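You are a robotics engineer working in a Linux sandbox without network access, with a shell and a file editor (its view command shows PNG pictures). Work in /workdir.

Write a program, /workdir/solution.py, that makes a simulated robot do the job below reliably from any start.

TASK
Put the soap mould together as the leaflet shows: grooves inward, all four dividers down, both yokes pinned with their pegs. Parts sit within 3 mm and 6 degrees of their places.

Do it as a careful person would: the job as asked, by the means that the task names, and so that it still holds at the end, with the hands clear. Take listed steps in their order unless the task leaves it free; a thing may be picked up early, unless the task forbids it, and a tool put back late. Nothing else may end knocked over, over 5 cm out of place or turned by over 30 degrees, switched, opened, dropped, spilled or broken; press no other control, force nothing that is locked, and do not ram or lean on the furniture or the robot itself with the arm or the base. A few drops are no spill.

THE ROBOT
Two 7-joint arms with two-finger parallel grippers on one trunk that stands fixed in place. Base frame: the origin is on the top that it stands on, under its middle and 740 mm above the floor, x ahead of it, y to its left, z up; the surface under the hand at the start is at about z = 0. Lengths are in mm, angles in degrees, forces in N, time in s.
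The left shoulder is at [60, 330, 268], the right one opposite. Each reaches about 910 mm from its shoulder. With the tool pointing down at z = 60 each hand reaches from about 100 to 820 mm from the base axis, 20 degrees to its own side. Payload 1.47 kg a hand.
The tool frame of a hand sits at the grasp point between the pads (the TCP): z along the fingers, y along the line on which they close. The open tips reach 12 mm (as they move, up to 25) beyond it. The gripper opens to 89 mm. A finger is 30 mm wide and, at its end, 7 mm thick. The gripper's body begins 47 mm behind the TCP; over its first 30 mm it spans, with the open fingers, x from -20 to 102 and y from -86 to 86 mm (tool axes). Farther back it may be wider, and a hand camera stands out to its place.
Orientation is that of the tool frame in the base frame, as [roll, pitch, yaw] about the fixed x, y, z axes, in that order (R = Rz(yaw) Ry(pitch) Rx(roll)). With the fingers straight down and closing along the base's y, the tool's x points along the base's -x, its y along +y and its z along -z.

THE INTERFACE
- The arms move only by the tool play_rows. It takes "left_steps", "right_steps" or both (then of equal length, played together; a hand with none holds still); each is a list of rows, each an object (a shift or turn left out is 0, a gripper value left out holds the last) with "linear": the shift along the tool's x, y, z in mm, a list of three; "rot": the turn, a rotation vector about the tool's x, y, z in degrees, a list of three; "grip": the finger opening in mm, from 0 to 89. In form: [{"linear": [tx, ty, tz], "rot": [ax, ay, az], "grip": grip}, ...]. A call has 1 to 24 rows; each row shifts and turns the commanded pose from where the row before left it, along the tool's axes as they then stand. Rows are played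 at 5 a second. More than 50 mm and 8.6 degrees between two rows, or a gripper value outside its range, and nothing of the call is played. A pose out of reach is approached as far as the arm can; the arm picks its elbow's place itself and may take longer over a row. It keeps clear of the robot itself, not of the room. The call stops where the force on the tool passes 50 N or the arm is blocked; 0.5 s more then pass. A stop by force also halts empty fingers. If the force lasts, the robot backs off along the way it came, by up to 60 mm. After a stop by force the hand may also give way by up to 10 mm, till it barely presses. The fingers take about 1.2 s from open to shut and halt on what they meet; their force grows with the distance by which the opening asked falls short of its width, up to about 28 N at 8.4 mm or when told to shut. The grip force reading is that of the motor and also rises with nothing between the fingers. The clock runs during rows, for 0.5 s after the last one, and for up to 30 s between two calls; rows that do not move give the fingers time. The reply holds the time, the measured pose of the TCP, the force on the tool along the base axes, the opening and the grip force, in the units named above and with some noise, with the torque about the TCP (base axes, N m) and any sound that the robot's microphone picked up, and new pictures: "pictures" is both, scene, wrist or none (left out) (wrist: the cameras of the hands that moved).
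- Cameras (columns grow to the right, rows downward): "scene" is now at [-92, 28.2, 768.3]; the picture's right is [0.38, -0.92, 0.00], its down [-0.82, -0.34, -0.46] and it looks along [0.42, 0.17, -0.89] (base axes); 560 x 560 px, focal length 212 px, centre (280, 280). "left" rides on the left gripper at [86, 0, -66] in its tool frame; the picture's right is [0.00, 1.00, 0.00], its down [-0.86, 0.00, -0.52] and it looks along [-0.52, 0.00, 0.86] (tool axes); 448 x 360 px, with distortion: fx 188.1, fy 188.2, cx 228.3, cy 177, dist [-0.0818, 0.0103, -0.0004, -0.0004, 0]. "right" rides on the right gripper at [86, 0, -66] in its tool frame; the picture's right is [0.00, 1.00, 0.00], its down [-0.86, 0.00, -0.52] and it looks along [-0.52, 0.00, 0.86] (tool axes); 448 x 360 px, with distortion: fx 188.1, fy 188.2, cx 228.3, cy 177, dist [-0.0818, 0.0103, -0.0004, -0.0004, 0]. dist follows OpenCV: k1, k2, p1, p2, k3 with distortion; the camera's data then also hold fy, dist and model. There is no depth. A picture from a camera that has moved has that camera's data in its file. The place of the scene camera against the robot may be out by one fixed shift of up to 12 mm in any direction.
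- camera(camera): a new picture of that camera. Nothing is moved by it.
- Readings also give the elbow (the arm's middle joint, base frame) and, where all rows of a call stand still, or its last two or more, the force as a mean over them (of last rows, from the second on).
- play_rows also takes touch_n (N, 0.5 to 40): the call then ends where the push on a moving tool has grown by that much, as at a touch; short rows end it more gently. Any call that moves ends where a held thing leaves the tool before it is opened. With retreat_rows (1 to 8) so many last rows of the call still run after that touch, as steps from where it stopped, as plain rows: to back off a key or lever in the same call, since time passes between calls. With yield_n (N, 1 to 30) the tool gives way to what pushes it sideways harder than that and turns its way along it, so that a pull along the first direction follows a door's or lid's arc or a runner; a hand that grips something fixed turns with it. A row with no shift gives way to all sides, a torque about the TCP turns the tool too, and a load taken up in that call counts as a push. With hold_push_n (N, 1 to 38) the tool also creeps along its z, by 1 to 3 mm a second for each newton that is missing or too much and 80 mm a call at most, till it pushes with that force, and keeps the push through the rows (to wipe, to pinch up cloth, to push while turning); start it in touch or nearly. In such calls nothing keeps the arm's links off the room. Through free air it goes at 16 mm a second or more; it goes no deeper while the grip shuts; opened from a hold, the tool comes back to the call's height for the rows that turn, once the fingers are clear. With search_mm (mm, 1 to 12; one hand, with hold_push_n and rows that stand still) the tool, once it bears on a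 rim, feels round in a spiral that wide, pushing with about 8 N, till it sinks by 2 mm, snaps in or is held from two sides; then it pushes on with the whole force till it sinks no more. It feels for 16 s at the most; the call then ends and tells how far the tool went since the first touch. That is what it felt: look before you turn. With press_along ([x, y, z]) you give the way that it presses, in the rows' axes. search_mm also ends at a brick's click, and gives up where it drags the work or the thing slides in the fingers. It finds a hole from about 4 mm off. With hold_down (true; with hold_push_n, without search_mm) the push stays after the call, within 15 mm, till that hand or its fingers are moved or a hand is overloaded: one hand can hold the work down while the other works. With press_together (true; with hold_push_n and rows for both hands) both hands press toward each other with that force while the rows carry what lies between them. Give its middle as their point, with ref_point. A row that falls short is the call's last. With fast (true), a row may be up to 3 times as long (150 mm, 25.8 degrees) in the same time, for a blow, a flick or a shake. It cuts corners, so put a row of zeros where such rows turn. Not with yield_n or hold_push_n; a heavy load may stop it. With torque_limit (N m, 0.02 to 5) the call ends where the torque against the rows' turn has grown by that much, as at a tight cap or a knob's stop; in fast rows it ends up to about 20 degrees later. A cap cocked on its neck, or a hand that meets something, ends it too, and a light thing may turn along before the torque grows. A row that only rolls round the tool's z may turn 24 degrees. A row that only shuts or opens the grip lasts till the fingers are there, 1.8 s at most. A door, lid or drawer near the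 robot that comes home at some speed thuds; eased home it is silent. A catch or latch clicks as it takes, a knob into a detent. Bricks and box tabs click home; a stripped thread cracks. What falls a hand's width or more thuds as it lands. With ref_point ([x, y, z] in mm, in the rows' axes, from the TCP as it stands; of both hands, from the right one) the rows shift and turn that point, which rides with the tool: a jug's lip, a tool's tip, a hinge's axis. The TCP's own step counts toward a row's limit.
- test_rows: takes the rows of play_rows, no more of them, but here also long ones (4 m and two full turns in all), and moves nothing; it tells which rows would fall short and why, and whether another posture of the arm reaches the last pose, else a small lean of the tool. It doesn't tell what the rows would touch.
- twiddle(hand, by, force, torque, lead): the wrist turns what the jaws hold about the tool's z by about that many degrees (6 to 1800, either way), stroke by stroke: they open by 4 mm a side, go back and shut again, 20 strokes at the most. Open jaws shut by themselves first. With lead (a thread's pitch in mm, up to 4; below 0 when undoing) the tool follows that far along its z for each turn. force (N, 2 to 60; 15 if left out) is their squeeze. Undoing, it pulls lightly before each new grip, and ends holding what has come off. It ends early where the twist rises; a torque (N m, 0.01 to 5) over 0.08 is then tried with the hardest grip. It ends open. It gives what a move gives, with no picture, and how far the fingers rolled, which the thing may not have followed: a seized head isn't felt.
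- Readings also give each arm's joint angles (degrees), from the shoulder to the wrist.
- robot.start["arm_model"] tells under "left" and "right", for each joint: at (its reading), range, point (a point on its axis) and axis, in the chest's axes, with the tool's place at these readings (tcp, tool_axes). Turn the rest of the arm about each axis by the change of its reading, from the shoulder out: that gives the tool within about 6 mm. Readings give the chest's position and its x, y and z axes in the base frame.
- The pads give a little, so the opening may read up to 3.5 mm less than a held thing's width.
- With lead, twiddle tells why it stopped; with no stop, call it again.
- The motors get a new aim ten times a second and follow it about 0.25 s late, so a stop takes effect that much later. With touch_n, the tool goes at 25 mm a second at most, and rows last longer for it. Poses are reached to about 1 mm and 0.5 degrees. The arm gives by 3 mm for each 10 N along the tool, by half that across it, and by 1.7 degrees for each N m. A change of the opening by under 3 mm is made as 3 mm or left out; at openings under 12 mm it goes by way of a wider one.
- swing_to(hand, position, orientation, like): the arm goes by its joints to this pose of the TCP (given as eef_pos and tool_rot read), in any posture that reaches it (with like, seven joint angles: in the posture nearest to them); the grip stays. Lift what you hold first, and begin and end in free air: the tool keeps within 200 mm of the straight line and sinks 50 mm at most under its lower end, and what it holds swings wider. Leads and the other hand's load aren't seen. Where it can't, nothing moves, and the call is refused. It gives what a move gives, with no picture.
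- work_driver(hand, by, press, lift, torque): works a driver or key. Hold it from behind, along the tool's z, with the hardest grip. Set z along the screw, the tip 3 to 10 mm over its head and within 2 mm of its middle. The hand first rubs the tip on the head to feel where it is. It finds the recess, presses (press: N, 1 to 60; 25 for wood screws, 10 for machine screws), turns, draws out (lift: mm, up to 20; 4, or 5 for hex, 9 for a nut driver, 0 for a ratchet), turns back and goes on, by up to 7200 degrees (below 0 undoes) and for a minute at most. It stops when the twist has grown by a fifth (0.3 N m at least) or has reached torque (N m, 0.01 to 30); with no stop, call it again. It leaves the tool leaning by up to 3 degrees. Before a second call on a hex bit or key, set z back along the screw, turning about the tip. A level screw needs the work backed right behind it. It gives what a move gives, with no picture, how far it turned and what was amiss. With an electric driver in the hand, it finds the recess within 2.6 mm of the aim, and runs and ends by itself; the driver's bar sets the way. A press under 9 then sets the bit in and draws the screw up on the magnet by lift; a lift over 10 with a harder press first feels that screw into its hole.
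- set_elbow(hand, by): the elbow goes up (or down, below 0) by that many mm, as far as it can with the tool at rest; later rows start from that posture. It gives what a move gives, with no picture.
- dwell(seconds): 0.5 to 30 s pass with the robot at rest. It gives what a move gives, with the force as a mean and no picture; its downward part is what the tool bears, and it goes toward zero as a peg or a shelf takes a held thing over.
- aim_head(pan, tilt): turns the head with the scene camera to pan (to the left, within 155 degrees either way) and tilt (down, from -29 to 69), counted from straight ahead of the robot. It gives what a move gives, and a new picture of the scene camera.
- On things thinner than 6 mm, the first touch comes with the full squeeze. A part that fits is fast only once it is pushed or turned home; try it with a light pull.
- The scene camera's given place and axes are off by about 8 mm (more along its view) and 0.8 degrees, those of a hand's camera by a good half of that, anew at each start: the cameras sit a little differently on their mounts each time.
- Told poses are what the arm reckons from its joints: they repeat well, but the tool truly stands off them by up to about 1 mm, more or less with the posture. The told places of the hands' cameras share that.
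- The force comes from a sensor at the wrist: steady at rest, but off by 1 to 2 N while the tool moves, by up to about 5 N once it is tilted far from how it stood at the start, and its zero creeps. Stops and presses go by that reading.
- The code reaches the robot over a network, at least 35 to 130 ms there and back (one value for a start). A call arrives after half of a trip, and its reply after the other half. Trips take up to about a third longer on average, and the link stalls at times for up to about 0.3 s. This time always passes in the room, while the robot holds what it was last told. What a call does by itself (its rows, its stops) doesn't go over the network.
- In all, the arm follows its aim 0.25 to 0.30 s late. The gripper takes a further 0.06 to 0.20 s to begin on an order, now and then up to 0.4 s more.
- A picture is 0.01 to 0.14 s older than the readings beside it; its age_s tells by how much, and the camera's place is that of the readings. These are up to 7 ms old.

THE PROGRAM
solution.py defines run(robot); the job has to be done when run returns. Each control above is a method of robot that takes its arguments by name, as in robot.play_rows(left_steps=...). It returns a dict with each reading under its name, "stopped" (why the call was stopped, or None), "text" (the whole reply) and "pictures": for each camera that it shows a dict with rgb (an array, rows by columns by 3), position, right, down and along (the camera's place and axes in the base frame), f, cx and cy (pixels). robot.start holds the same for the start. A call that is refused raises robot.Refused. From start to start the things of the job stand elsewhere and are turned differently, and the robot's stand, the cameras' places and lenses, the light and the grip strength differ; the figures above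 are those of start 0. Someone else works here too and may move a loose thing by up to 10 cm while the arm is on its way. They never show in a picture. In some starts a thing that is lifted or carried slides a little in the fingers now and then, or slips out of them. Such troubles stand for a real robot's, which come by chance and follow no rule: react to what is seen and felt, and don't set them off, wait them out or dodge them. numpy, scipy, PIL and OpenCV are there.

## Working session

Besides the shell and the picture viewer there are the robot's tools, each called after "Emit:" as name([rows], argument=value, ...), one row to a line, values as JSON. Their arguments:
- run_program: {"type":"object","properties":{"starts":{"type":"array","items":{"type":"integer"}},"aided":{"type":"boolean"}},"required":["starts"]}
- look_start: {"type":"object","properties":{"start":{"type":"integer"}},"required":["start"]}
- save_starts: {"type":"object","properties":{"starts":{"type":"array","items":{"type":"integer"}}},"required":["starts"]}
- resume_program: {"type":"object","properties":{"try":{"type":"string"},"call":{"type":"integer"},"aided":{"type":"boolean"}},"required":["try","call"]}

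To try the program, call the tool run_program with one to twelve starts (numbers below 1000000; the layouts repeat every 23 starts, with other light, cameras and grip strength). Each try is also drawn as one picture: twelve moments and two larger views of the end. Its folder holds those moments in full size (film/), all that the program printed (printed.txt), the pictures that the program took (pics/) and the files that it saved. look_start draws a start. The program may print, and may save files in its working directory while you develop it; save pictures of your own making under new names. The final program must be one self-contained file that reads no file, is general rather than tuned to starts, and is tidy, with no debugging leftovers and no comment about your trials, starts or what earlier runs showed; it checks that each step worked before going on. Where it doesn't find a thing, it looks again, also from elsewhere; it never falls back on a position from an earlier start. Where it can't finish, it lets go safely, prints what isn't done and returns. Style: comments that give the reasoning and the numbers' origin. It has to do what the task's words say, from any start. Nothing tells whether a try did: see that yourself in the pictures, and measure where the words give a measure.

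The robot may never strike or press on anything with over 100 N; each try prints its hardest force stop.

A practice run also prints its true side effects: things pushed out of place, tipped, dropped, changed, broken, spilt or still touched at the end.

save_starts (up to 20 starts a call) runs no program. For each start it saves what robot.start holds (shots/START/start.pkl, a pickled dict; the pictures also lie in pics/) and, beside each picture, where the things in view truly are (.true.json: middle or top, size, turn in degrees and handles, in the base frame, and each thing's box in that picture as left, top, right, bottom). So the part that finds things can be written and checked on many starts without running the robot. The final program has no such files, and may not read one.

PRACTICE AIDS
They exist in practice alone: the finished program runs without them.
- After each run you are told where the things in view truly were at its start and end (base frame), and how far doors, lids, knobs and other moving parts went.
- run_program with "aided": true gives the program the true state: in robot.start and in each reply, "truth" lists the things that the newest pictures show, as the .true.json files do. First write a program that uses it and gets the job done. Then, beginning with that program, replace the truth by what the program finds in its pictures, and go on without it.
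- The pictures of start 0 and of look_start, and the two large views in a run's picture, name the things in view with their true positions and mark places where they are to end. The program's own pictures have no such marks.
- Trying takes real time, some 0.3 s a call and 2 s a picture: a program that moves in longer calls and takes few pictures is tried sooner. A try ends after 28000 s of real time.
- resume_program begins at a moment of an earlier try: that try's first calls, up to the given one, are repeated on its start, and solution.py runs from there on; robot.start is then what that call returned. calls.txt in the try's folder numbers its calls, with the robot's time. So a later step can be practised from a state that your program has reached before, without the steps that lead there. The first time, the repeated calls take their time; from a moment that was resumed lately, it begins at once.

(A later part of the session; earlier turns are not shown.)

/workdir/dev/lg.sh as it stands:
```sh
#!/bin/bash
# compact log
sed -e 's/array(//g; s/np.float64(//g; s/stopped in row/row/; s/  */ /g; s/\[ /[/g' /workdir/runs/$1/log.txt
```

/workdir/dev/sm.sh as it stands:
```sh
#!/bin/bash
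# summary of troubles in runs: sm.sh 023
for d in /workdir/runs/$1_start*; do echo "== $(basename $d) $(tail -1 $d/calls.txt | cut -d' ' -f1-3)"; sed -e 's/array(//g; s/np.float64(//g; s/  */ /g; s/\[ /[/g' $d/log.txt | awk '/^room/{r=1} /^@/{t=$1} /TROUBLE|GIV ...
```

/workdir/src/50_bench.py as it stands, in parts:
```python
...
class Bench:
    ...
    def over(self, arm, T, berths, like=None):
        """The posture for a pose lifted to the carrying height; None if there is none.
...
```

Emit:
run_program(starts=[0,1,7,9,10,11,13,16,18,19,20,22], aided=true)

```text
start 0: the program ran to its end; ended at 622 s after 365 calls; force stops 0; side effects: none; picture: runs/023_start0/film.png
truly, at the start (base frame, mm): mould base middle [322.0, 222.0, 10.0], turned -77.0 degrees; grooved side middle [242.0, 544.0, 33.0], turned 92.0 degrees; end block middle [163.0, 220.0, 28.0], turned 12.0 degrees; locking peg middle [291.0, 26.0, 25.0], turned -107.0 degrees; grooved side middle [141.0, -55.0, 33.0], turned -92.0 degrees; end block middle [423.0, 469.0, 28.0], turned 1.0 degrees; blue yoke middle [346.0, 574.0, 15.0], turned -162.0 degrees; locking peg middle [470.0, -63.0, 25.0], turned -29.0 degrees; divider middle [337.0, -49.0, 42.0], turned -81.0 degrees; divider middle [344.0, -98.0, 42.0], turned -81.0 degrees; divider middle [352.0, -147.0, 42.0], turned -81.0 degrees; divider middle [360.0, -197.0, 42.0], turned -81.0 degrees; divider holder middle [353.0, -152.0, 9.0], turned -81.0 degrees; leaflet middle [599.0, 236.0, 133.0], turned -85.0 degrees; soap pot middle [630.0, 690.0, 65.0], turned -82.0 degrees
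truly, at the end (base frame, mm): mould base middle [322.0, 223.0, 10.0], turned -77.0 degrees; grooved side middle [367.0, 233.0, 44.0], turned -77.0 degrees; end block middle [299.0, 324.0, 48.0], turned 103.0 degrees; blue yoke middle [299.0, 324.0, 76.0], turned 103.0 degrees; locking peg middle [299.0, 324.0, 86.0], turned 4.0 degrees; grooved side middle [278.0, 213.0, 44.0], turned 103.0 degrees; end block middle [346.0, 122.0, 48.0], turned 103.0 degrees; blue yoke middle [346.0, 122.0, 76.0], turned 103.0 degrees; locking peg middle [346.0, 122.0, 86.0], turned 88.0 degrees; divider middle [326.0, 204.0, 58.0], turned -77.0 degrees; divider middle [317.0, 242.0, 58.0], turned -77.0 degrees; divider middle [335.0, 166.0, 58.0], turned -77.0 degrees; divider middle [309.0, 279.0, 58.0], turned -77.0 degrees; leaflet middle [599.0, 236.0, 133.0], turned -85.0 degrees; divider holder middle [353.0, -152.0, 9.0], turned -81.0 degrees
The mould is put together.

start 1: the program ran to its end; ended at 927 s after 509 calls; force stops 0; side effects: none; picture: runs/023_start1/film.png
truly, at the start (base frame, mm): mould base middle [231.0, -118.0, 10.0], turned -176.0 degrees; grooved side middle [282.0, 299.0, 33.0], turned 79.0 degrees; end block middle [402.0, 275.0, 28.0], turned 105.0 degrees; blue yoke middle [432.0, 124.0, 15.0], turned 3.0 degrees; grooved side middle [247.0, -408.0, 33.0], turned -90.0 degrees; end block middle [165.0, 137.0, 28.0], turned -86.0 degrees; blue yoke middle [460.0, 419.0, 15.0], turned -25.0 degrees; locking peg middle [499.0, -363.0, 25.0], turned 5.0 degrees; divider middle [350.0, -299.0, 42.0], turned -89.0 degrees; divider middle [350.0, -349.0, 42.0], turned -89.0 degrees; divider middle [351.0, -399.0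, 42.0], turned -89.0 degrees; divider middle [351.0, -449.0, 42.0], turned -89.0 degrees; leaflet middle [606.0, -106.0, 133.0], turned -94.0 degrees; divider holder middle [351.0, -404.0, 9.0], turned -89.0 degrees
truly, at the end (base frame, mm): mould base middle [234.0, -120.0, 10.0], turned -177.0 degrees; grooved side middle [237.0, -166.0, 44.0], turned -177.0 degrees; end block middle [338.0, -114.0, 48.0], turned -177.0 degrees; blue yoke middle [432.0, 124.0, 15.0], turned 3.0 degrees; locking peg middle [163.0, -462.0, 25.0], turned 160.0 degrees; grooved side middle [231.0, -74.0, 44.0], turned 3.0 degrees; end block middle [130.0, -126.0, 48.0], turned -177.0 degrees; blue yoke middle [460.0, 419.0, 15.0], turned -25.0 degrees; locking peg middle [499.0, -363.0, 25.0], turned 5.0 degrees; divider middle [253.0, -118.0, 58.0], turned 3.0 degrees; divider middle [352.0, -349.0, 42.0], turned -89.0 degrees; divider middle [215.0, -122.0, 58.0], turned 3.0 degrees; divider middle [293.0, -117.0, 58.0], turned 3.0 degrees; divider holder middle [351.0, -404.0, 9.0], turned -89.0 degrees; leaflet middle [656.0, -91.0, 133.0], turned -79.0 degrees
Trying again: the grooved side did not go down.
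Trying again: the grooved side did not go down.
Trying again: the grooved side did not go down.
Trying again: the grooved side did not go down.
Trying again: the grooved side did not go down.
Trying again: the mould does not show where it was.
Trying again: the mould does not show where it was.
Trying again: the mould does not show where it was.
Trying again: the divider has slipped out of the fingers.
Trying again: the divider does not show where it was.
Trying again: the divider does not stand as it did.
Trying again: the divider does not show where it was.
Not finished: no arm can get at the divider. Not in place: 1 x divider, 2 x yoke, 2 x peg.

start 7: the program ran to its end; ended at 652 s after 367 calls; force stops 0; side effects: none; picture: runs/023_start7/film.png
truly, at the start (base frame, mm): mould base middle [304.0, 49.0, 10.0], turned -17.0 degrees; grooved side middle [240.0, 467.0, 33.0], turned 88.0 degrees; end block middle [182.0, 232.0, 28.0], turned -90.0 degrees; blue yoke middle [409.0, 511.0, 15.0], turned -178.0 degrees; locking peg middle [172.0, -106.0, 25.0], turned -8.0 degrees; grooved side middle [235.0, -220.0, 33.0], turned -90.0 degrees; end block middle [394.0, 234.0, 28.0], turned 131.0 degrees; locking peg middle [86.0, -168.0, 25.0], turned -162.0 degrees; divider middle [328.0, -130.0, 42.0], turned -73.0 degrees; divider middle [343.0, -178.0, 42.0], turned -73.0 degrees; divider middle [358.0, -226.0, 42.0], turned -73.0 degrees; divider middle [372.0, -273.0, 42.0], turned -73.0 degrees; divider holder middle [359.0, -230.0, 9.0], turned -73.0 degrees; leaflet middle [641.0, 180.0, 133.0], turned -91.0 degrees
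truly, at the end (base frame, mm): mould base middle [304.0, 49.0, 10.0], turned -17.0 degrees; grooved side middle [291.0, 5.0, 44.0], turned 163.0 degrees; end block middle [206.0, 80.0, 48.0], turned 163.0 degrees; blue yoke middle [404.0, 18.0, 76.0], turned 163.0 degrees; locking peg middle [404.0, 19.0, 86.0], turned 76.0 degrees; grooved side middle [318.0, 93.0, 44.0], turned -17.0 degrees; end block middle [404.0, 19.0, 48.0], turned 163.0 degrees; blue yoke middle [206.0, 80.0, 76.0], turned 163.0 degrees; locking peg middle [206.0, 80.0, 86.0], turned 147.0 degrees; divider middle [323.0, 43.0, 58.0], turned -17.0 degrees; divider middle [249.0, 67.0, 58.0], turned -17.0 degrees; divider middle [286.0, 55.0, 58.0], turned -17.0 degrees; divider middle [361.0, 32.0, 58.0], turned -17.0 degrees; divider holder middle [359.0, -230.0, 9.0], turned -73.0 degrees; leaflet middle [641.0, 180.0, 133.0], turned -91.0 degrees
The mould is put together.

start 9: the program ran to its end; ended at 805 s after 459 calls; force stops 0; side effects: none; picture: runs/023_start9/film.png
truly, at the start (base frame, mm): mould base middle [303.0, -110.0, 10.0], turned -154.0 degrees; grooved side middle [319.0, 196.0, 33.0], turned 79.0 degrees; end block middle [419.0, 198.0, 28.0], turned -26.0 degrees; blue yoke middle [23.0, 167.0, 15.0], turned -61.0 degrees; locking peg middle [397.0, -593.0, 25.0], turned 167.0 degrees; grooved side middle [236.0, -435.0, 33.0], turned -88.0 degrees; end block middle [432.0, 76.0, 28.0], turned -102.0 degrees; blue yoke middle [288.0, 423.0, 15.0], turned -53.0 degrees; locking peg middle [480.0, -358.0, 25.0], turned 110.0 degrees; divider middle [342.0, -304.0, 42.0], turned -97.0 degrees; divider middle [336.0, -354.0, 42.0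], turned -97.0 degrees; divider middle [330.0, -403.0, 42.0], turned -97.0 degrees; divider middle [323.0, -453.0, 42.0], turned -97.0 degrees; divider holder middle [329.0, -408.0, 9.0], turned -97.0 degrees; leaflet middle [632.0, -122.0, 133.0], turned -87.0 degrees
truly, at the end (base frame, mm): mould base middle [303.0, -107.0, 10.0], turned -154.0 degrees; grooved side middle [284.0, -66.0, 44.0], turned 26.0 degrees; end block middle [397.0, -59.0, 48.0], turned 26.0 degrees; blue yoke middle [211.0, -152.0, 76.0], turned -154.0 degrees; locking peg middle [397.0, -59.0, 86.0], turned -17.0 degrees; grooved side middle [324.0, -147.0, 44.0], turned -154.0 degrees; end block middle [211.0, -152.0, 48.0], turned 26.0 degrees; blue yoke middle [398.0, -59.0, 76.0], turned 26.0 degrees; locking peg middle [211.0, -152.0, 86.0], turned -74.0 degrees; divider middle [287.0, -115.0, 58.0], turned 26.0 degrees; divider middle [252.0, -133.0, 58.0], turned 26.0 degrees; divider middle [357.0, -80.0, 58.0], turned 26.0 degrees; divider middle [322.0, -98.0, 58.0], turned 26.0 degrees; leaflet middle [632.0, -122.0, 133.0], turned -87.0 degrees; soap pot middle [630.0, 390.0, 65.0], turned -82.0 degrees
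Trying again: the grooved side did not go down.
Trying again: the end block has slipped out of the fingers.
Trying again: the end block did not go down.
Trying again: the end block did not go down.
Trying again: the left arm was stopped on its way: it fell short of its aim.
The mould is put together.

start 10: the program ran to its end; ended at 659 s after 377 calls; force stops 0; side effects: none; picture: runs/023_start10/film.png
truly, at the start (base frame, mm): mould base middle [275.0, -64.0, 10.0], turned -150.0 degrees; grooved side middle [235.0, 240.0, 33.0], turned 90.0 degrees; end block middle [493.0, 151.0, 28.0], turned -68.0 degrees; blue yoke middle [106.0, 104.0, 15.0], turned -92.0 degrees; locking peg middle [444.0, -331.0, 25.0], turned -132.0 degrees; grooved side middle [189.0, -350.0, 33.0], turned -106.0 degrees; end block middle [461.0, 341.0, 28.0], turned -9.0 degrees; blue yoke middle [387.0, 220.0, 15.0], turned -37.0 degrees; locking peg middle [392.0, -614.0, 25.0], turned 75.0 degrees; divider middle [350.0, -264.0, 42.0], turned -89.0 degrees; divider middle [351.0, -314.0, 42.0], turned -89.0 degrees; divider middle [352.0, -364.0, 42.0], turned -89.0 degrees; divider middle [353.0, -414.0, 42.0], turned -89.0 degrees; leaflet middle [625.0, -146.0, 133.0], turned -91.0 degrees; divider holder middle [352.0, -369.0, 9.0], turned -89.0 degrees
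truly, at the end (base frame, mm): mould base middle [276.0, -64.0, 10.0], turned -150.0 degrees; grooved side middle [254.0, -25.0, 44.0], turned 30.0 degrees; end block middle [367.0, -14.0, 48.0], turned -150.0 degrees; blue yoke middle [188.0, -116.0, 76.0], turned -150.0 degrees; locking peg middle [187.0, -116.0, 86.0], turned -42.0 degrees; grooved side middle [299.0, -104.0, 44.0], turned -150.0 degrees; end block middle [187.0, -116.0, 48.0], turned 30.0 degrees; blue yoke middle [367.0, -13.0, 76.0], turned 30.0 degrees; locking peg middle [368.0, -14.0, 86.0], turned 102.0 degrees; divider middle [259.0, -73.0, 58.0], turned -150.0 degrees; divider middle [226.0, -93.0, 58.0], turned 30.0 degrees; divider middle [327.0, -35.0, 58.0], turned 30.0 degrees; divider middle [293.0, -54.0, 58.0], turned 30.0 degrees; soap pot middle [630.0, 390.0, 65.0], turned -82.0 degrees; divider holder middle [352.0, -369.0, 9.0], turned -89.0 degrees
Trying again: the grooved side did not go down.
The mould is put together.

start 11: the program ran to its end; ended at 674 s after 392 calls; force stops 0; side effects: none; picture: runs/023_start11/film.png
truly, at the start (base frame, mm): mould base middle [353.0, 103.0, 10.0], turned 58.0 degrees; grooved side middle [222.0, 431.0, 33.0], turned 87.0 degrees; end block middle [163.0, 279.0, 28.0], turned -18.0 degrees; blue yoke middle [413.0, 355.0, 15.0], turned -65.0 degrees; locking peg middle [167.0, -273.0, 25.0], turned 55.0 degrees; grooved side middle [132.0, -108.0, 33.0], turned -82.0 degrees; end block middle [115.0, 107.0, 28.0], turned 71.0 degrees; blue yoke middle [333.0, 524.0, 15.0], turned -44.0 degrees; locking peg middle [444.0, -229.0, 25.0], turned -68.0 degrees; divider middle [350.0, -105.0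, 42.0], turned -90.0 degrees; divider middle [350.0, -155.0, 42.0], turned -90.0 degrees; divider middle [350.0, -205.0, 42.0], turned -90.0 degrees; divider middle [350.0, -255.0, 42.0], turned -90.0 degrees; divider holder middle [350.0, -210.0, 9.0], turned -90.0 degrees; leaflet middle [642.0, 124.0, 133.0], turned -93.0 degrees
truly, at the end (base frame, mm): mould base middle [353.0, 102.0, 10.0], turned 58.0 degrees; grooved side middle [391.0, 78.0, 44.0], turned -122.0 degrees; end block middle [408.0, 190.0, 48.0], turned -122.0 degrees; blue yoke middle [408.0, 190.0, 76.0], turned -122.0 degrees; locking peg middle [408.0, 190.0, 86.0], turned 172.0 degrees; grooved side middle [314.0, 127.0, 44.0], turned 58.0 degrees; end block middle [298.0, 14.0, 48.0], turned 58.0 degrees; blue yoke middle [298.0, 15.0, 76.0], turned -123.0 degrees; locking peg middle [298.0, 15.0, 86.0], turned 80.0 degrees; divider middle [362.0, 119.0, 58.0], turned 58.0 degrees; divider middle [321.0, 53.0, 58.0], turned 58.0 degrees; divider middle [384.0, 151.0, 58.0], turned -122.0 degrees; divider middle [343.0, 86.0, 58.0], turned 58.0 degrees; divider holder middle [350.0, -210.0, 9.0], turned -90.0 degrees; leaflet middle [642.0, 124.0, 133.0], turned -93.0 degrees
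The mould is put together.

start 13: the program ran to its end; ended at 658 s after 373 calls; force stops 0; side effects: none; picture: runs/023_start13/film.png
truly, at the start (base frame, mm): mould base middle [242.0, 172.0, 10.0], turned 176.0 degrees; grooved side middle [250.0, 569.0, 33.0], turned 91.0 degrees; end block middle [138.0, 557.0, 28.0], turned -117.0 degrees; blue yoke middle [422.0, 552.0, 15.0], turned -70.0 degrees; locking peg middle [318.0, 52.0, 25.0], turned -87.0 degrees; grooved side middle [121.0, -81.0, 33.0], turned -91.0 degrees; end block middle [193.0, 410.0, 28.0], turned 30.0 degrees; blue yoke middle [404.0, 362.0, 15.0], turned 138.0 degrees; locking peg middle [429.0, -68.0, 25.0], turned -53.0 degrees; divider middle [341.0, -6.0, 42.0], turned -89.0 degrees; divider middle [342.0, -56.0, 42.0], turned -89.0 degrees; divider middle [343.0, -106.0, 42.0], turned -89.0 degrees; divider middle [344.0, -156.0, 42.0], turned -89.0 degrees; leaflet middle [594.0, 117.0, 133.0], turned -90.0 degrees; divider holder middle [343.0, -111.0, 9.0], turned -89.0 degrees
truly, at the end (base frame, mm): mould base middle [242.0, 173.0, 10.0], turned 175.0 degrees; grooved side middle [238.0, 127.0, 44.0], turned 176.0 degrees; end block middle [346.0, 165.0, 48.0], turned 175.0 degrees; blue yoke middle [139.0, 180.0, 76.0], turned -4.0 degrees; locking peg middle [138.0, 179.0, 86.0], turned -83.0 degrees; grooved side middle [246.0, 218.0, 44.0], turned -4.0 degrees; end block middle [138.0, 180.0, 48.0], turned 175.0 degrees; blue yoke middle [346.0, 165.0, 76.0], turned -4.0 degrees; locking peg middle [347.0, 166.0, 86.0], turned -147.0 degrees; divider middle [261.0, 171.0, 58.0], turned 176.0 degrees; divider middle [300.0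, 168.0, 58.0], turned 175.0 degrees; divider middle [223.0, 175.0, 58.0], turned 176.0 degrees; divider middle [183.0, 177.0, 58.0], turned -4.0 degrees; leaflet middle [594.0, 117.0, 133.0], turned -90.0 degrees; divider holder middle [343.0, -110.0, 9.0], turned -89.0 degrees
The mould is put together.

start 16: the program ran to its end; ended at 1098 s after 607 calls; force stops 0; side effects: none; picture: runs/023_start16/film.png
truly, at the start (base frame, mm): mould base middle [296.0, 276.0, 10.0], turned 160.0 degrees; grooved side middle [234.0, 663.0, 33.0], turned 83.0 degrees; end block middle [309.0, 458.0, 28.0], turned 142.0 degrees; blue yoke middle [403.0, 811.0, 15.0], turned -43.0 degrees; locking peg middle [79.0, 97.0, 25.0], turned 127.0 degrees; grooved side middle [222.0, 6.0, 33.0], turned -87.0 degrees; end block middle [332.0, 610.0, 28.0], turned 149.0 degrees; locking peg middle [508.0, 102.0, 25.0], turned 32.0 degrees; divider middle [351.0, 66.0, 42.0], turned -97.0 degrees; divider middle [345.0, 16.0, 42.0], turned -97.0 degrees; divider middle [339.0, -33.0, 42.0], turned -97.0 degrees; divider middle [333.0, -83.0, 42.0], turned -97.0 degrees; divider holder middle [338.0, -38.0, 9.0], turned -97.0 degrees; leaflet middle [611.0, 347.0, 133.0], turned -90.0 degrees
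truly, at the end (base frame, mm): mould base middle [297.0, 278.0, 10.0], turned 160.0 degrees; grooved side middle [281.0, 236.0, 49.0], turned 160.0 degrees; end block middle [199.0, 314.0, 53.0], turned 160.0 degrees; blue yoke middle [396.0, 245.0, 77.0], turned 160.0 degrees; locking peg middle [200.0, 317.0, 91.0], turned -170.0 degrees; grooved side middle [313.0, 322.0, 44.0], turned -20.0 degrees; end block middle [395.0, 244.0, 49.0], turned -20.0 degrees; blue yoke middle [199.0, 316.0, 81.0], turned -20.0 degrees; locking peg middle [396.0, 244.0, 87.0], turned -148.0 degrees; divider middle [316.0, 274.0, 60.0], turned -20.0 degrees; divider middle [353.0, 260.0, 59.0], turned 160.0 degrees; divider middle [280.0, 287.0, 60.0], turned 160.0 degrees; divider middle [243.0, 300.0, 61.0], turned 160.0 degrees; divider holder middle [338.0, -38.0, 9.0], turned -97.0 degrees; leaflet middle [611.0, 347.0, 133.0], turned -90.0 degrees
Trying again: the grooved side does not stand as it did.
Trying again: the grooved side did not go down.
Trying again: the mould does not show where it was.
Trying again: the divider did not go down.
Trying again: the mould does not show where it was.
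Trying again: the divider did not go down.
Trying again: the mould does not show where it was.
Trying again: the mould does not show where it was.
Trying again: the mould does not show where it was.
Trying again: the peg did not go down.
The mould is put together.

start 18: the program ran to its end; ended at 613 s after 358 calls; force stops 0; side effects: none; picture: runs/023_start18/film.png
truly, at the start (base frame, mm): mould base middle [236.0, 213.0, 10.0], turned -103.0 degrees; grooved side middle [250.0, 565.0, 33.0], turned 88.0 degrees; end block middle [455.0, 240.0, 28.0], turned -175.0 degrees; blue yoke middle [341.0, 606.0, 15.0], turned -128.0 degrees; locking peg middle [457.0, -176.0, 25.0], turned 31.0 degrees; grooved side middle [174.0, -123.0, 33.0], turned -67.0 degrees; end block middle [374.0, 448.0, 28.0], turned 164.0 degrees; blue yoke middle [144.0, 475.0, 15.0], turned 9.0 degrees; locking peg middle [462.0, 16.0, 25.0], turned -12.0 degrees; divider middle [367.0, -4.0, 42.0], turned -96.0 degrees; divider middle [362.0, -53.0, 42.0], turned -96.0 degrees; divider middle [356.0, -103.0, 42.0], turned -96.0 degrees; divider middle [351.0, -153.0, 42.0], turned -96.0 degrees; divider holder middle [356.0, -108.0, 9.0], turned -96.0 degrees; leaflet middle [627.0, 276.0, 133.0], turned -85.0 degrees; soap pot middle [630.0, 690.0, 65.0], turned -82.0 degrees
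truly, at the end (base frame, mm): mould base middle [237.0, 214.0, 10.0], turned -104.0 degrees; grooved side middle [281.0, 203.0, 44.0], turned -104.0 degrees; end block middle [263.0, 315.0, 48.0], turned -104.0 degrees; blue yoke middle [213.0, 114.0, 76.0], turned 76.0 degrees; locking peg middle [263.0, 315.0, 86.0], turned 14.0 degrees; grooved side middle [193.0, 225.0, 44.0], turned 76.0 degrees; end block middle [213.0, 113.0, 48.0], turned 76.0 degrees; blue yoke middle [263.0, 315.0, 76.0], turned -104.0 degrees; locking peg middle [213.0, 114.0, 86.0], turned 140.0 degrees; divider middle [232.0, 196.0, 58.0], turned -104.0 degrees; divider middle [222.0, 158.0, 58.0], turned -104.0 degrees; divider middle [252.0, 271.0, 58.0], turned -104.0 degrees; divider middle [242.0, 233.0, 58.0], turned -104.0 degrees; leaflet middle [627.0, 276.0, 133.0], turned -85.0 degrees
The mould is put together.

start 19: the program ran to its end; ended at 1965 s after 1136 calls; force stops 9, the hardest at 54 N; side effects: none; picture: runs/023_start19/film.png
truly, at the start (base frame, mm): mould base middle [170.0, -99.0, 10.0], turned 105.0 degrees; grooved side middle [298.0, 202.0, 33.0], turned 66.0 degrees; end block middle [48.0, 138.0, 28.0], turned -178.0 degrees; blue yoke middle [410.0, -27.0, 15.0], turned -83.0 degrees; locking peg middle [418.0, -540.0, 25.0], turned -80.0 degrees; grooved side middle [193.0, -426.0, 33.0], turned -109.0 degrees; end block middle [419.0, 127.0, 28.0], turned 179.0 degrees; blue yoke middle [380.0, 405.0, 15.0], turned -126.0 degrees; locking peg middle [329.0, -512.0, 25.0], turned -96.0 degrees; divider middle [363.0, -198.0, 42.0], turned -86.0 degrees; divider middle [366.0, -248.0, 42.0], turned -86.0 degrees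; divider middle [369.0, -298.0, 42.0], turned -86.0 degrees; divider middle [372.0, -348.0, 42.0], turned -86.0 degrees; divider holder middle [369.0, -303.0, 9.0], turned -86.0 degrees; leaflet middle [609.0, -139.0, 133.0], turned -93.0 degrees
truly, at the end (base frame, mm): mould base middle [183.0, -99.0, 10.0], turned 105.0 degrees; grooved side middle [229.0, -87.0, 45.0], turned -75.0 degrees; end block middle [209.0, -200.0, 57.0], turned -76.0 degrees; blue yoke middle [410.0, -27.0, 15.0], turned -83.0 degrees; locking peg middle [418.0, -540.0, 25.0], turned -80.0 degrees; grooved side middle [136.0, -112.0, 45.0], turned 105.0 degrees; end block middle [155.0, 1.0, 49.0], turned 105.0 degrees; blue yoke middle [380.0, 405.0, 15.0], turned -126.0 degrees; locking peg middle [329.0, -512.0, 25.0], turned -96.0 degrees; divider middle [169.0, -43.0, 59.0], turned -74.0 degrees; divider middle [179.0, -80.0, 59.0], turned 105.0 degrees; divider middle [632.0, 248.0, 3.0], turned -97.0 degrees; divider middle [189.0, -118.0, 59.0], turned 105.0 degrees; soap pot middle [644.0, 406.0, 65.0], turned -91.0 degrees; leaflet middle [609.0, -139.0, 133.0], turned -93.0 degrees
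 of the fingers.
Trying again: the end block did not go down.
Trying again: the mould does not show where it was.
Trying again: the mould does not show where it was.
Trying again: the divider did not go down.
Trying again: the mould does not show where it was.
Trying again: the mould does not show where it was.
Trying again: the mould does not show where it was.
Trying again: the mould does not show where it was.
Trying again: the fingers did not get hold of the divider.
Trying again: the fingers did not get hold of the divider.
Trying again: the fingers did not get hold of the divider.
Trying again: the fingers did not get hold of the divider.
Trying again: the fingers did not get hold of the divider.
Trying again: the fingers did not get hold of the divider.
Trying again: the fingers did not get hold of the divider.
Trying again: the fingers did not get hold of the divider.
Trying again: the fingers did not get hold of the divider.
Trying again: the fingers did not get hold of the divider.
Trying again: the fingers did not get hold of the divider.
Trying again: the fingers did not get hold of the divider.
Trying again: the fingers did not get hold of the divider.
Trying again: the fingers did not get hold of the divider.
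Trying again: the fingers did not get hold of the divider.
Trying again: the left arm was stopped on its way: stopped in row 7 (left hand): the force on the tool passed its limit at 54 N (the readings are from after the stop); the commanded pose is now the measured one.
Trying again: the left arm was stopped on its way: it fell short of its aim.
Trying again: the left arm was stopped on its way: it fell short of its aim.
Trying again: the left arm was stopped on its way: it fell short of its aim.
Trying again: the left arm was stopped on its way: it fell short of its aim.
Trying again: the fingers did not get hold of the divider.
Trying again: the fingers did not get hold of the divider.
Trying again: the fingers did not get hold of the divider.
Trying again: the fingers did not get hold of the divider.
Trying again: the fingers did not get hold of the divider.
Trying again: the fingers did not get hold of the divider.
Trying again: the fingers did not get hold of the divider.
Trying again: the fingers did not get hold of the divider.
Trying again: the fingers did not get hold of the divider.
Trying again: the fingers did not get hold of the divider.
Not finished: too many tries have failed. Not in place: 1 x divider, 2 x yoke, 2 x peg.

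start 20: the program ran to its end; ended at 332 s after 170 calls; force stops 0; side effects: none; picture: runs/023_start20/film.png
truly, at the start (base frame, mm): mould base middle [337.0, 6.0, 10.0], turned -117.0 degrees; grooved side middle [236.0, 367.0, 33.0], turned 86.0 degrees; end block middle [337.0, 314.0, 28.0], turned -94.0 degrees; blue yoke middle [99.0, 147.0, 15.0], turned -147.0 degrees; locking peg middle [161.0, -342.0, 9.0], turned 94.0 degrees; grooved side middle [231.0, -360.0, 33.0], turned -98.0 degrees; end block middle [320.0, 231.0, 28.0], turned 89.0 degrees; blue yoke middle [359.0, 426.0, 15.0], turned 88.0 degrees; locking peg middle [416.0, -432.0, 25.0], turned -103.0 degrees; divider middle [338.0, -202.0, 42.0], turned -88.0 degrees; divider middle [339.0, -252.0, 42.0], turned -88.0 degrees; divider middle [341.0, -302.0, 42.0], turned -88.0 degrees; divider middle [343.0, -352.0, 42.0], turned -88.0 degrees; leaflet middle [601.0, 90.0, 133.0], turned -87.0 degrees; divider holder middle [341.0, -307.0, 9.0], turned -88.0 degrees
truly, at the end (base frame, mm): mould base middle [337.0, 4.0, 10.0], turned -117.0 degrees; grooved side middle [296.0, 25.0, 44.0], turned 63.0 degrees; end block middle [337.0, 316.0, 28.0], turned -92.0 degrees; blue yoke middle [99.0, 147.0, 15.0], turned -147.0 degrees; locking peg middle [161.0, -342.0, 9.0], turned 94.0 degrees; grooved side middle [377.0, -16.0, 44.0], turned -117.0 degrees; end block middle [168.0, 2.0, 9.0], turned -30.0 degrees; blue yoke middle [359.0, 426.0, 15.0], turned 88.0 degrees; locking peg middle [416.0, -432.0, 25.0], turned -103.0 degrees; divider middle [338.0, -202.0, 42.0], turned -88.0 degrees; divider middle [339.0, -252.0, 42.0], turned -88.0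 degrees; divider middle [341.0, -302.0, 42.0], turned -88.0 degrees; divider middle [343.0, -352.0, 42.0], turned -88.0 degrees; divider holder middle [341.0, -307.0, 9.0], turned -88.0 degrees
Trying again: the grooved side did not go down.
Trying again: the end block has slipped out of the fingers.
Trying again: the end block was not handed over: its hole is at the other side.
Not finished: no arm can get at the end block. Not in place: 2 x end block, 4 x divider, 2 x yoke, 2 x peg.

start 22: the program ran to its end; ended at 671 s after 384 calls; force stops 0; side effects: none; picture: runs/023_start22/film.png
truly, at the start (base frame, mm): mould base middle [181.0, 55.0, 10.0], turned -95.0 degrees; grooved side middle [187.0, 414.0, 33.0], turned 103.0 degrees; end block middle [343.0, 336.0, 28.0], turned -116.0 degrees; blue yoke middle [416.0, 436.0, 15.0], turned -113.0 degrees; locking peg middle [206.0, -279.0, 25.0], turned 121.0 degrees; grooved side middle [266.0, -286.0, 33.0], turned -88.0 degrees; end block middle [343.0, -5.0, 28.0], turned 26.0 degrees; blue yoke middle [380.0, 232.0, 15.0], turned -62.0 degrees; locking peg middle [505.0, -304.0, 25.0], turned 137.0 degrees; divider middle [404.0, -113.0, 42.0], turned -98.0 degrees; divider middle [397.0, -163.0, 42.0], turned -98.0 degrees; divider middle [390.0, -212.0, 42.0], turned -98.0 degrees; divider middle [383.0, -262.0, 42.0], turned -98.0 degrees; leaflet middle [629.0, 63.0, 133.0], turned -94.0 degrees; divider holder middle [389.0, -217.0, 9.0], turned -98.0 degrees; soap pot middle [630.0, 540.0, 65.0], turned -82.0 degrees
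truly, at the end (base frame, mm): mould base middle [182.0, 51.0, 10.0], turned -95.0 degrees; grooved side middle [137.0, 55.0, 44.0], turned 86.0 degrees; end block middle [190.0, 154.0, 48.0], turned -95.0 degrees; blue yoke middle [190.0, 155.0, 76.0], turned 85.0 degrees; locking peg middle [191.0, 155.0, 86.0], turned 56.0 degrees; grooved side middle [227.0, 47.0, 44.0], turned -94.0 degrees; end block middle [175.0, -53.0, 48.0], turned -95.0 degrees; blue yoke middle [175.0, -53.0, 76.0], turned -94.0 degrees; locking peg middle [175.0, -53.0, 86.0], turned -137.0 degrees; divider middle [183.0, 71.0, 58.0], turned 85.0 degrees; divider middle [180.0, 31.0, 58.0], turned -95.0 degrees; divider middle [186.0, 109.0, 58.0], turned -95.0 degrees; divider middle [177.0, -8.0, 58.0], turned -95.0 degrees; divider holder middle [389.0, -218.0, 9.0], turned -98.0 degrees
Trying again: the peg did not go down.
The mould is put together.
```

```bash
cd /workdir
for s in 1 9 10 16 20; do echo "== $s"; dev/lg.sh 023_start$s | sed -n '/^room/,/plan end/p' | grep -v '^room\|^grip\|^check' | cut -c1-120 | tr '\n' '|' | sed 's/| k0/ k0/g; s/|@/\n@/g; s/plan grooved side//g; s/regard/rg/g' | grep -v "'take'" | cut -c1-520; echo; done
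```

```text
== 1
@107.5| 0.10 ('left', 'insert', [226.48, -72.35, 75.44]), [0., 0., -1.]), 4.359050230241067)) 0s| rg 0.60 [-0.49 0.07 -6.17 0.02 -0.14 -0. ]| base 0.72 [-0.43 0.44 -0.06] k002| rg 0.67 [-0.54 -0.04 -6.34 -0.11 -0.17 -0.04]| base 0.55 [-0.06 -0.13 0.08] k003| down False [0.3 0.4 0.7] 4.20|TROUBLE the grooved side did not go down
@131.5| 2.19 ('left', 'insert', [232.62, -162.38, 81.83]), [0., -0., -1.]), -175.62731530145248)) 0s| rg 0.62 [-0.19 0.35 -9.61 -0.04 -0.08 -0.2 ]| base 0.88 [1.56 0.16 -0.06] k004| rg 0.62 [-0.22 0.35 -9.37 -0.09 -0.04 -0.25]| base 0.60 [-0.13 -0.25 0.04] k005| down False [0.1 0.2 0. ] 1.13 k006| placed grooved side 0.86 [0.28 -45.57 11.06] [0.1 0. 0.07]
@180.7| 0.22 ('right', 'insert', [229.2 , -71.95, 79.03]), [-0.26, -0.02, -0.97]), 4.355551873484821)) 0s| rg 0.73 [-0.53 -0.31 -0.09 -0.22 0.05 0.08]| base 0.62 [-1.04 -3.69 -1.09] k008| rg 0.71 [-0.49 -0.32 -0.01 -0.22 0.06 0.09]| base 0.28 [0.04 0.18 0.3 ] k009| in 4 [-1.1 0.5 0.9] [2.34 1.05 4.35 0.12 0.7 -0.03]|TROUBLE the grooved side did not go down
@203.7| 7.24 ('right', 'insert', [229.7 , -75.04, 79.07]), [-0.26, -0.01, -0.97]), 3.4708872997251774)) 0s| rg 0.36 [-0.1 -0.03 1.58 -0.03 -0.16 0.05]| base 0.64 [0.78 -0.61 -0.68] k010| rg 0.63 [-0.25 -0.05 1.78 0.16 -0.5 0.26]| base 0.27 [0.35 0.5 0.02] k011| down False [-0.3 1.3 0.7] 3.94|TROUBLE the grooved side did not go down
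@226.6| 23.11 ('right', 'put_down', [251.92, 81.38, 66.6 ]), [-0.23, -0.13, -0.96]), 29.701103646638845)) 1s|put [0.28 0.62 0.4 -0.1 0.46 0.16] [0.4 0.8 0.7]
@267.1| 0.19 ('left', 'insert', [230.43, -74.2 , 75.68]), [0., -0., -1.]), -176.470565940087)) 0s| rg 0.66 [0.47 0.05 -0.19 0.03 0.08 0.04]| base 0.62 [0.7 -3.45 -1.2 ] k013| rg 0.69 [0.44 -0.03 0.03 -0.01 0.1 -0.02]| base 0.39 [0.99 -1.27 -0.85] k014| down False [-0.4 0.9 0. ] 7.08|TROUBLE the grooved side did not go down
@291.8| 7.20 ('left', 'insert', [231.68, -76.87, 75.76]), [0., -0., -1.]), -177.91054391636473)) 0s| rg 0.68 [0.52 -0.01 0.74 0.05 0.09 0.07]| base 0.63 [-0.95 1.3 0.97] k015| rg 0.73 [0.5 -0.01 0.93 0.08 0.11 -0.02]| base 0.35 [-0.38 1.15 0.65] k016| down False [-0.1 0.6 0.7] 3.57|TROUBLE the grooved side did not go down
@315.1| 23.27 ('left', 'put_down', [249.94, 80.08, 63.97]), [0., -0., -1.]), -149.9890300825024)) 1s|put [0.76 -0.18 -0.47 -0.13 0.39 -0.11] [-0.3 0.2 0.5]
@352.8| 0.32 ('right', 'insert', [228.99, -73.95, 76.16]), [0., -0., -1.]), -176.06024280814486)) 0s| rg 0.71 [0.11 0.03 0.12 0.07 -0.15 0.09]| base 0.54 [0.79 -0.44 -0.14]|TROUBLE the mould does not show where it was
@356.6|find mould base 0.67 [229.93 -118.7 -0. ] 3.80 [0. -0. 1.] 4
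@386.4| 7.60 ('right', 'insert', [226.78, -73.21, 76.1 ]), [0., -0., -1.]), -176.2867232234402)) 0s| rg 0.71 [0.1 0.05 -5.05 -0.02 -0.15 0.09]| base 0.56 [2.62 -0.86 0.14] k018| rg 0.76 [0.04 0.13 -4.99 0.03 -0.09 0.08]| base 0.41 [0.22 0.05 0.34] k019| down False [-0.5 0.5 0.7] -0.66 k020| placed grooved side 0.93 [-1.01 45.54 10.86] [0.41 -0.04 0.01]

== 9
@107.8| 0.15 ('right', 'insert', [284.32, -69.44, 75.74]), [0., 0., -1.]), 26.23213979471868)) 0s| rg 0.55 [0.17 -0.04 1.67 0.14 0.12 -0.47]| base 0.88 [-0.48 0.4 -0.01] k002| rg 0.72 [0.47 0.08 2.14 0.3 0.21 -0.41]| base 0.58 [0.17 -0.31 -0.03] k003| down False [1.5 0.2 0.7] 2.26 k004| placed grooved side 0.94 [-0.27 45.79 11.02] [0.07 -0.01 0.1 ]
@150.4| 0.70 ('right', 'insert', [322.81, -150.78, 79.06]), [0.23, 0.11, -0.97]), 26.19977847980786)) 0s| rg 0.54 [-0.23 0.27 -0.76 0.05 -0.02 -0.42]| base 0.82 [-0.65 0.25 0.14] k006| rg 0.64 [-0.2 0.12 -0.98 -0.09 -0.03 -0.39]| base 0.64 [0.52 -0.1 -0.13] k007| down False [0.6 0.4 0.7] 3.45|TROUBLE the grooved side did not go down
@176.9| 8.25 ('right', 'insert', [322.24, -149.99, 79.98]), [0.23, 0.11, -0.97]), 26.670694369083865)) 0s| rg 0.56 [-0.11 0.18 -1.22 -0.03 -0.06 -0.43]| base 0.81 [-2.02 0.52 -0.16] k008| rg 0.66 [-0.11 0.09 -1.4 -0.13 -0.07 -0.38]| base 0.64 [-0.06 0.02 -0.1 ] k009| down False [0.5 0.2 0.9] 2.97| push [-1.3 -0.4 2.7] 2.67 k010| placed grooved side 0.97 [-0.44 -45.57 11.03] [0.02 -0.01 -0.13]

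== 10
@109.4| 0.10 ('left', 'insert', [299.85, -102.07, 79.53]), [-0.23, -0.13, -0.97]), 29.498837979538433)) 0s| rg 0.72 [0.39 0.24 0.11 0.22 -0.06 0.02]| base 0.78 [-0.24 -1.06 0.1 ] k002| rg 0.71 [0.33 0.2 0.16 0.2 -0.05 -0.02]| base 0.57 [-0.17 0.06 -0.08] k003| in 4 [1. 0.9 2.3] [-2.32 -1.57 4.67 0.21 -0.58 -0.12]|TROUBLE the grooved side did not go down
@133.6| 0.15 ('left', 'insert', [251.62, -25.84, 79.37]), [0.23, 0.13, -0.97]), -150.35211645572778)) 0s| rg 0.63 [0.13 0.14 -1.88 0.01 -0.13 0.07]| base 0.90 [-0.41 -0.34 -0.12] k004| rg 0.66 [0.12 0.26 -1.87 0.05 -0.12 0.1 ]| base 0.62 [-0.19 -0.03 -0.03] k005| down False [0.6 -0.4 1.5] -2.52 k006| placed grooved side 0.96 [0.25 -45.59 10.88] [-0.04 0.04 0.09]
@184.7| 0.28 ('right', 'insert', [334.41, -83.83, 80.23]), [-0.43, -0.25, -0.87]), 29.45230601180367)) 0s| rg 0.32 [0.2 0.37 0.3 -0.36 -0.02 0.21]| base 0.80 [0.1 0.92 -0.07] k008| rg 0.52 [1.04 0.22 -0.36 -0. 0.1 -0.21]| base 0.53 [-0.02 -0.02 0.05] k009| down False [0.2 0.1 -0.2] -0.69 k010| placed grooved side 0.89 [-0.09 46.08 10.95] [0.29 -0.05 0.01]

== 16
@119.1| 0.60 ('left', 'insert', [310.63, 319.47, 76.74]), [-0., 0., -1.]), -19.724260058538015)) 0s| rg 0.67 [-0.02 -0.14 0.34 0.37 0.1 0.1 ]| base 0.81 [-0.31 0.03 -0.06] k002| rg 0.73 [0.18 -0.14 0.6 0.38 0.12 0.16]| base 0.52 [-0.05 -0.15 0. ] k003| down False [0.2 -1.3 -0.5] 0.33 k004| placed grooved side 0.97 [-0.22 45.84 10.94] [0.06 -0. 0.04]
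@163.1| 0.82 ('left', 'insert', [280.58, 234.25, 76.34]), [0., -0., -1.]), -19.911911837252553)) 0s| rg 0.64 [-0.09 0.26 0.59 -0.22 -0.14 0.11]| base 0.89 [0.27 0.14 -0.04] k006| rg 0.72 [-0.14 0.13 0.56 -0.29 -0.11 0.1 ]| base 0.64 [-0.05 -0.06 -0.01] k007| in 4 [0.1 -0.8 -0.1] [-1.95 1.05 5.66 -0.34 -1.35 0.21]|TROUBLE the grooved side did not go down
@187.9| 8.53 ('left', 'insert', [280.54, 235. , 75.75]), [0. , -0.01, -1. ]), -20.007239457474487)) 0s| rg 0.53 [-0.35 0.39 -2.8 -0.13 -0.27 0.2 ]| base 0.88 [0.01 -0.17 -0.05] k008| rg 0.61 [-0.66 0.3 -2.13 -0.09 -0.33 0.15]| base 0.64 [0.11 -0.18 -0.01] k009| down False [-1. -0.5 0. ] 1.86 k010| placed grooved side 0.84 [0.05 -45.48 11.08] [-0.03 -0.01 0.02]

== 20
@109.2| 0.13 ('left', 'insert', [296.31, 28.02, 78.64]), [-0.12, -0.23, -0.97]), 63.286296462873686)) 0s| rg 0.60 [-0.51 -0.07 -2.81 0.13 0.02 0.02]| base 0.77 [0.45 0.35 -0.08] k002| rg 0.60 [-0.31 -0.16 -2.57 0.03 0.07 -0.02]| base 0.51 [0.56 -0.71 0.01] k003| down False [0.6 1.6 -0.9] 0.92 k004| placed grooved side 0.94 [-0.38 45.68 11.01] [-0.1 0. 0.01]
@159.8| 0.24 ('right', 'insert', [359.11, -50.03, 79.01]), [0.12, 0.23, -0.97]), 62.96094068968792)) 0s| rg 0.45 [-0.63 -0.22 -5.67 0.26 -0.3 0.25]| base 0.88 [-0.67 -2.41 0.13] k006| rg 0.64 [-0.43 -0.19 -4.41 0.23 -0.23 -0.05]| base 0.60 [0.06 0.36 0.01] k007| down False [0.2 -0.1 -0.5] 6.17|TROUBLE the grooved side did not go down
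@186.0| 6.66 ('right', 'insert', [358.58, -53.34, 83.15]), [0.12, 0.24, -0.96]), 63.00623498775194)) 0s| rg 0.51 [-0.12 -0.25 -4.45 0.3 -0.12 0.14]| base 0.89 [0.38 0.16 -0.04] k008| rg 0.63 [-0.32 -0.15 -2. 0.2 -0.2 0.07]| base 0.62 [-0.27 -0.24 0.05] k009| down False [0.3 -0.3 -0.2] -0.74 k010| placed grooved side 0.97 [0.25 -45.78 11.01] [0.09 0. 0.2 ]
```

```bash
cd /workdir; ls; ls dev dev/src runs | head -150; wc -l dev/src/*; cat dev/build.sh dev/sm.sh dev/lg.sh dev/resume.sh
```

```text
dev
pics
runs
shots
solution.py
src
start0
tab.py
dev:
A.pkl
a.png
b.png
ba0.pkl
ba0.py
ba1.py
build.sh
c.png
cam0.py
col.py
det.py
env.py
fing.py
k.py
kk.py
lay.py
lay0.png
lay1.png
lg.sh
lib0.py
lint.py
log.txt
mont.py
plan.py
plan2.py
resume.sh
sm.sh
src_v1
t_9.py
t_9b.py
t_9c.py
t_clear.py
t_div.py
t_div2.py
t_drop.py
t_find.py
t_hand.py
t_pos.py
t_self.py
t_survey.py
t_track.py
v1.py
x_clear.py
x_drop.py
x_mast.py

runs:
002_start1
004_start1
005_start1
006_start1
007_start12
007_start17
008_start0
008_start1
008_start10
008_start2
008_start20
008_start3
008_start4
008_start5
008_start6
008_start7
008_start8
008_start9
009_start0
010_start0
011_start3
011_start8
012_start3
013_start3
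013_start8
014_start3
015_start1
015_start5
015_start8
016_start11
016_start13
016_start14
016_start15
016_start16
016_start18
016_start19
016_start21
016_start22
017_start11
017_start13
018_start0
018_start10
018_start12
018_start14
018_start15
018_start2
018_start4
018_start5
018_start7
018_start9
019_start0
020_start12
021_start16
021_start19
021_start21
021_start9
022_start3
022_start6
023_start0
023_start1
023_start10
023_start11
023_start13
023_start16
023_start18
023_start19
023_start20
023_start22
023_start7
023_start9
#!/bin/bash
cd /workdir; cat src/*.py "$@" > solution.py; python dev/lint.py
#!/bin/bash
# summary of troubles in runs: sm.sh 023
for d in /workdir/runs/$1_start*; do echo "== $(basename $d) $(tail -1 $d/calls.txt | cut -d' ' -f1-3)"; sed -e 's/array(//g; s/np.float64(//g; s/  */ /g; s/\[ /[/g' $d/log.txt | awk '/^room/{r=1} /^@/{t=$1} /TROUBLE|GIVE|REFUSED|NOWAY|^ in |^ push|^over|^feel|^put|^take/{print t,$0;next} r&&/^find/{print t,$0}' | cut -c1-${2:-130}; done
#!/bin/bash
# compact log
sed -e 's/array(//g; s/np.float64(//g; s/stopped in row/row/; s/  */ /g; s/\[ /[/g' /workdir/runs/$1/log.txt
#!/bin/bash
# resume.sh run time : build a solution that resumes at a saved state; prints the call number
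cd /workdir; cat src/*.py > solution.py
f=$(printf "/workdir/runs/%s/s%06.1f.pkl" $1 $2); echo "RESUME = '$f'" >> solution.py
[ -n "$3" ] && cat $3 >> solution.py
awk -v t=$2 '$2+0<=t+0.25{c=$0} END{print c}' runs/$1/calls.txt; ls $f
python dev/lint.pyls: cannot access 'dev/src': No such file or directory
wc: 'dev/src/*': No such file or directory
```

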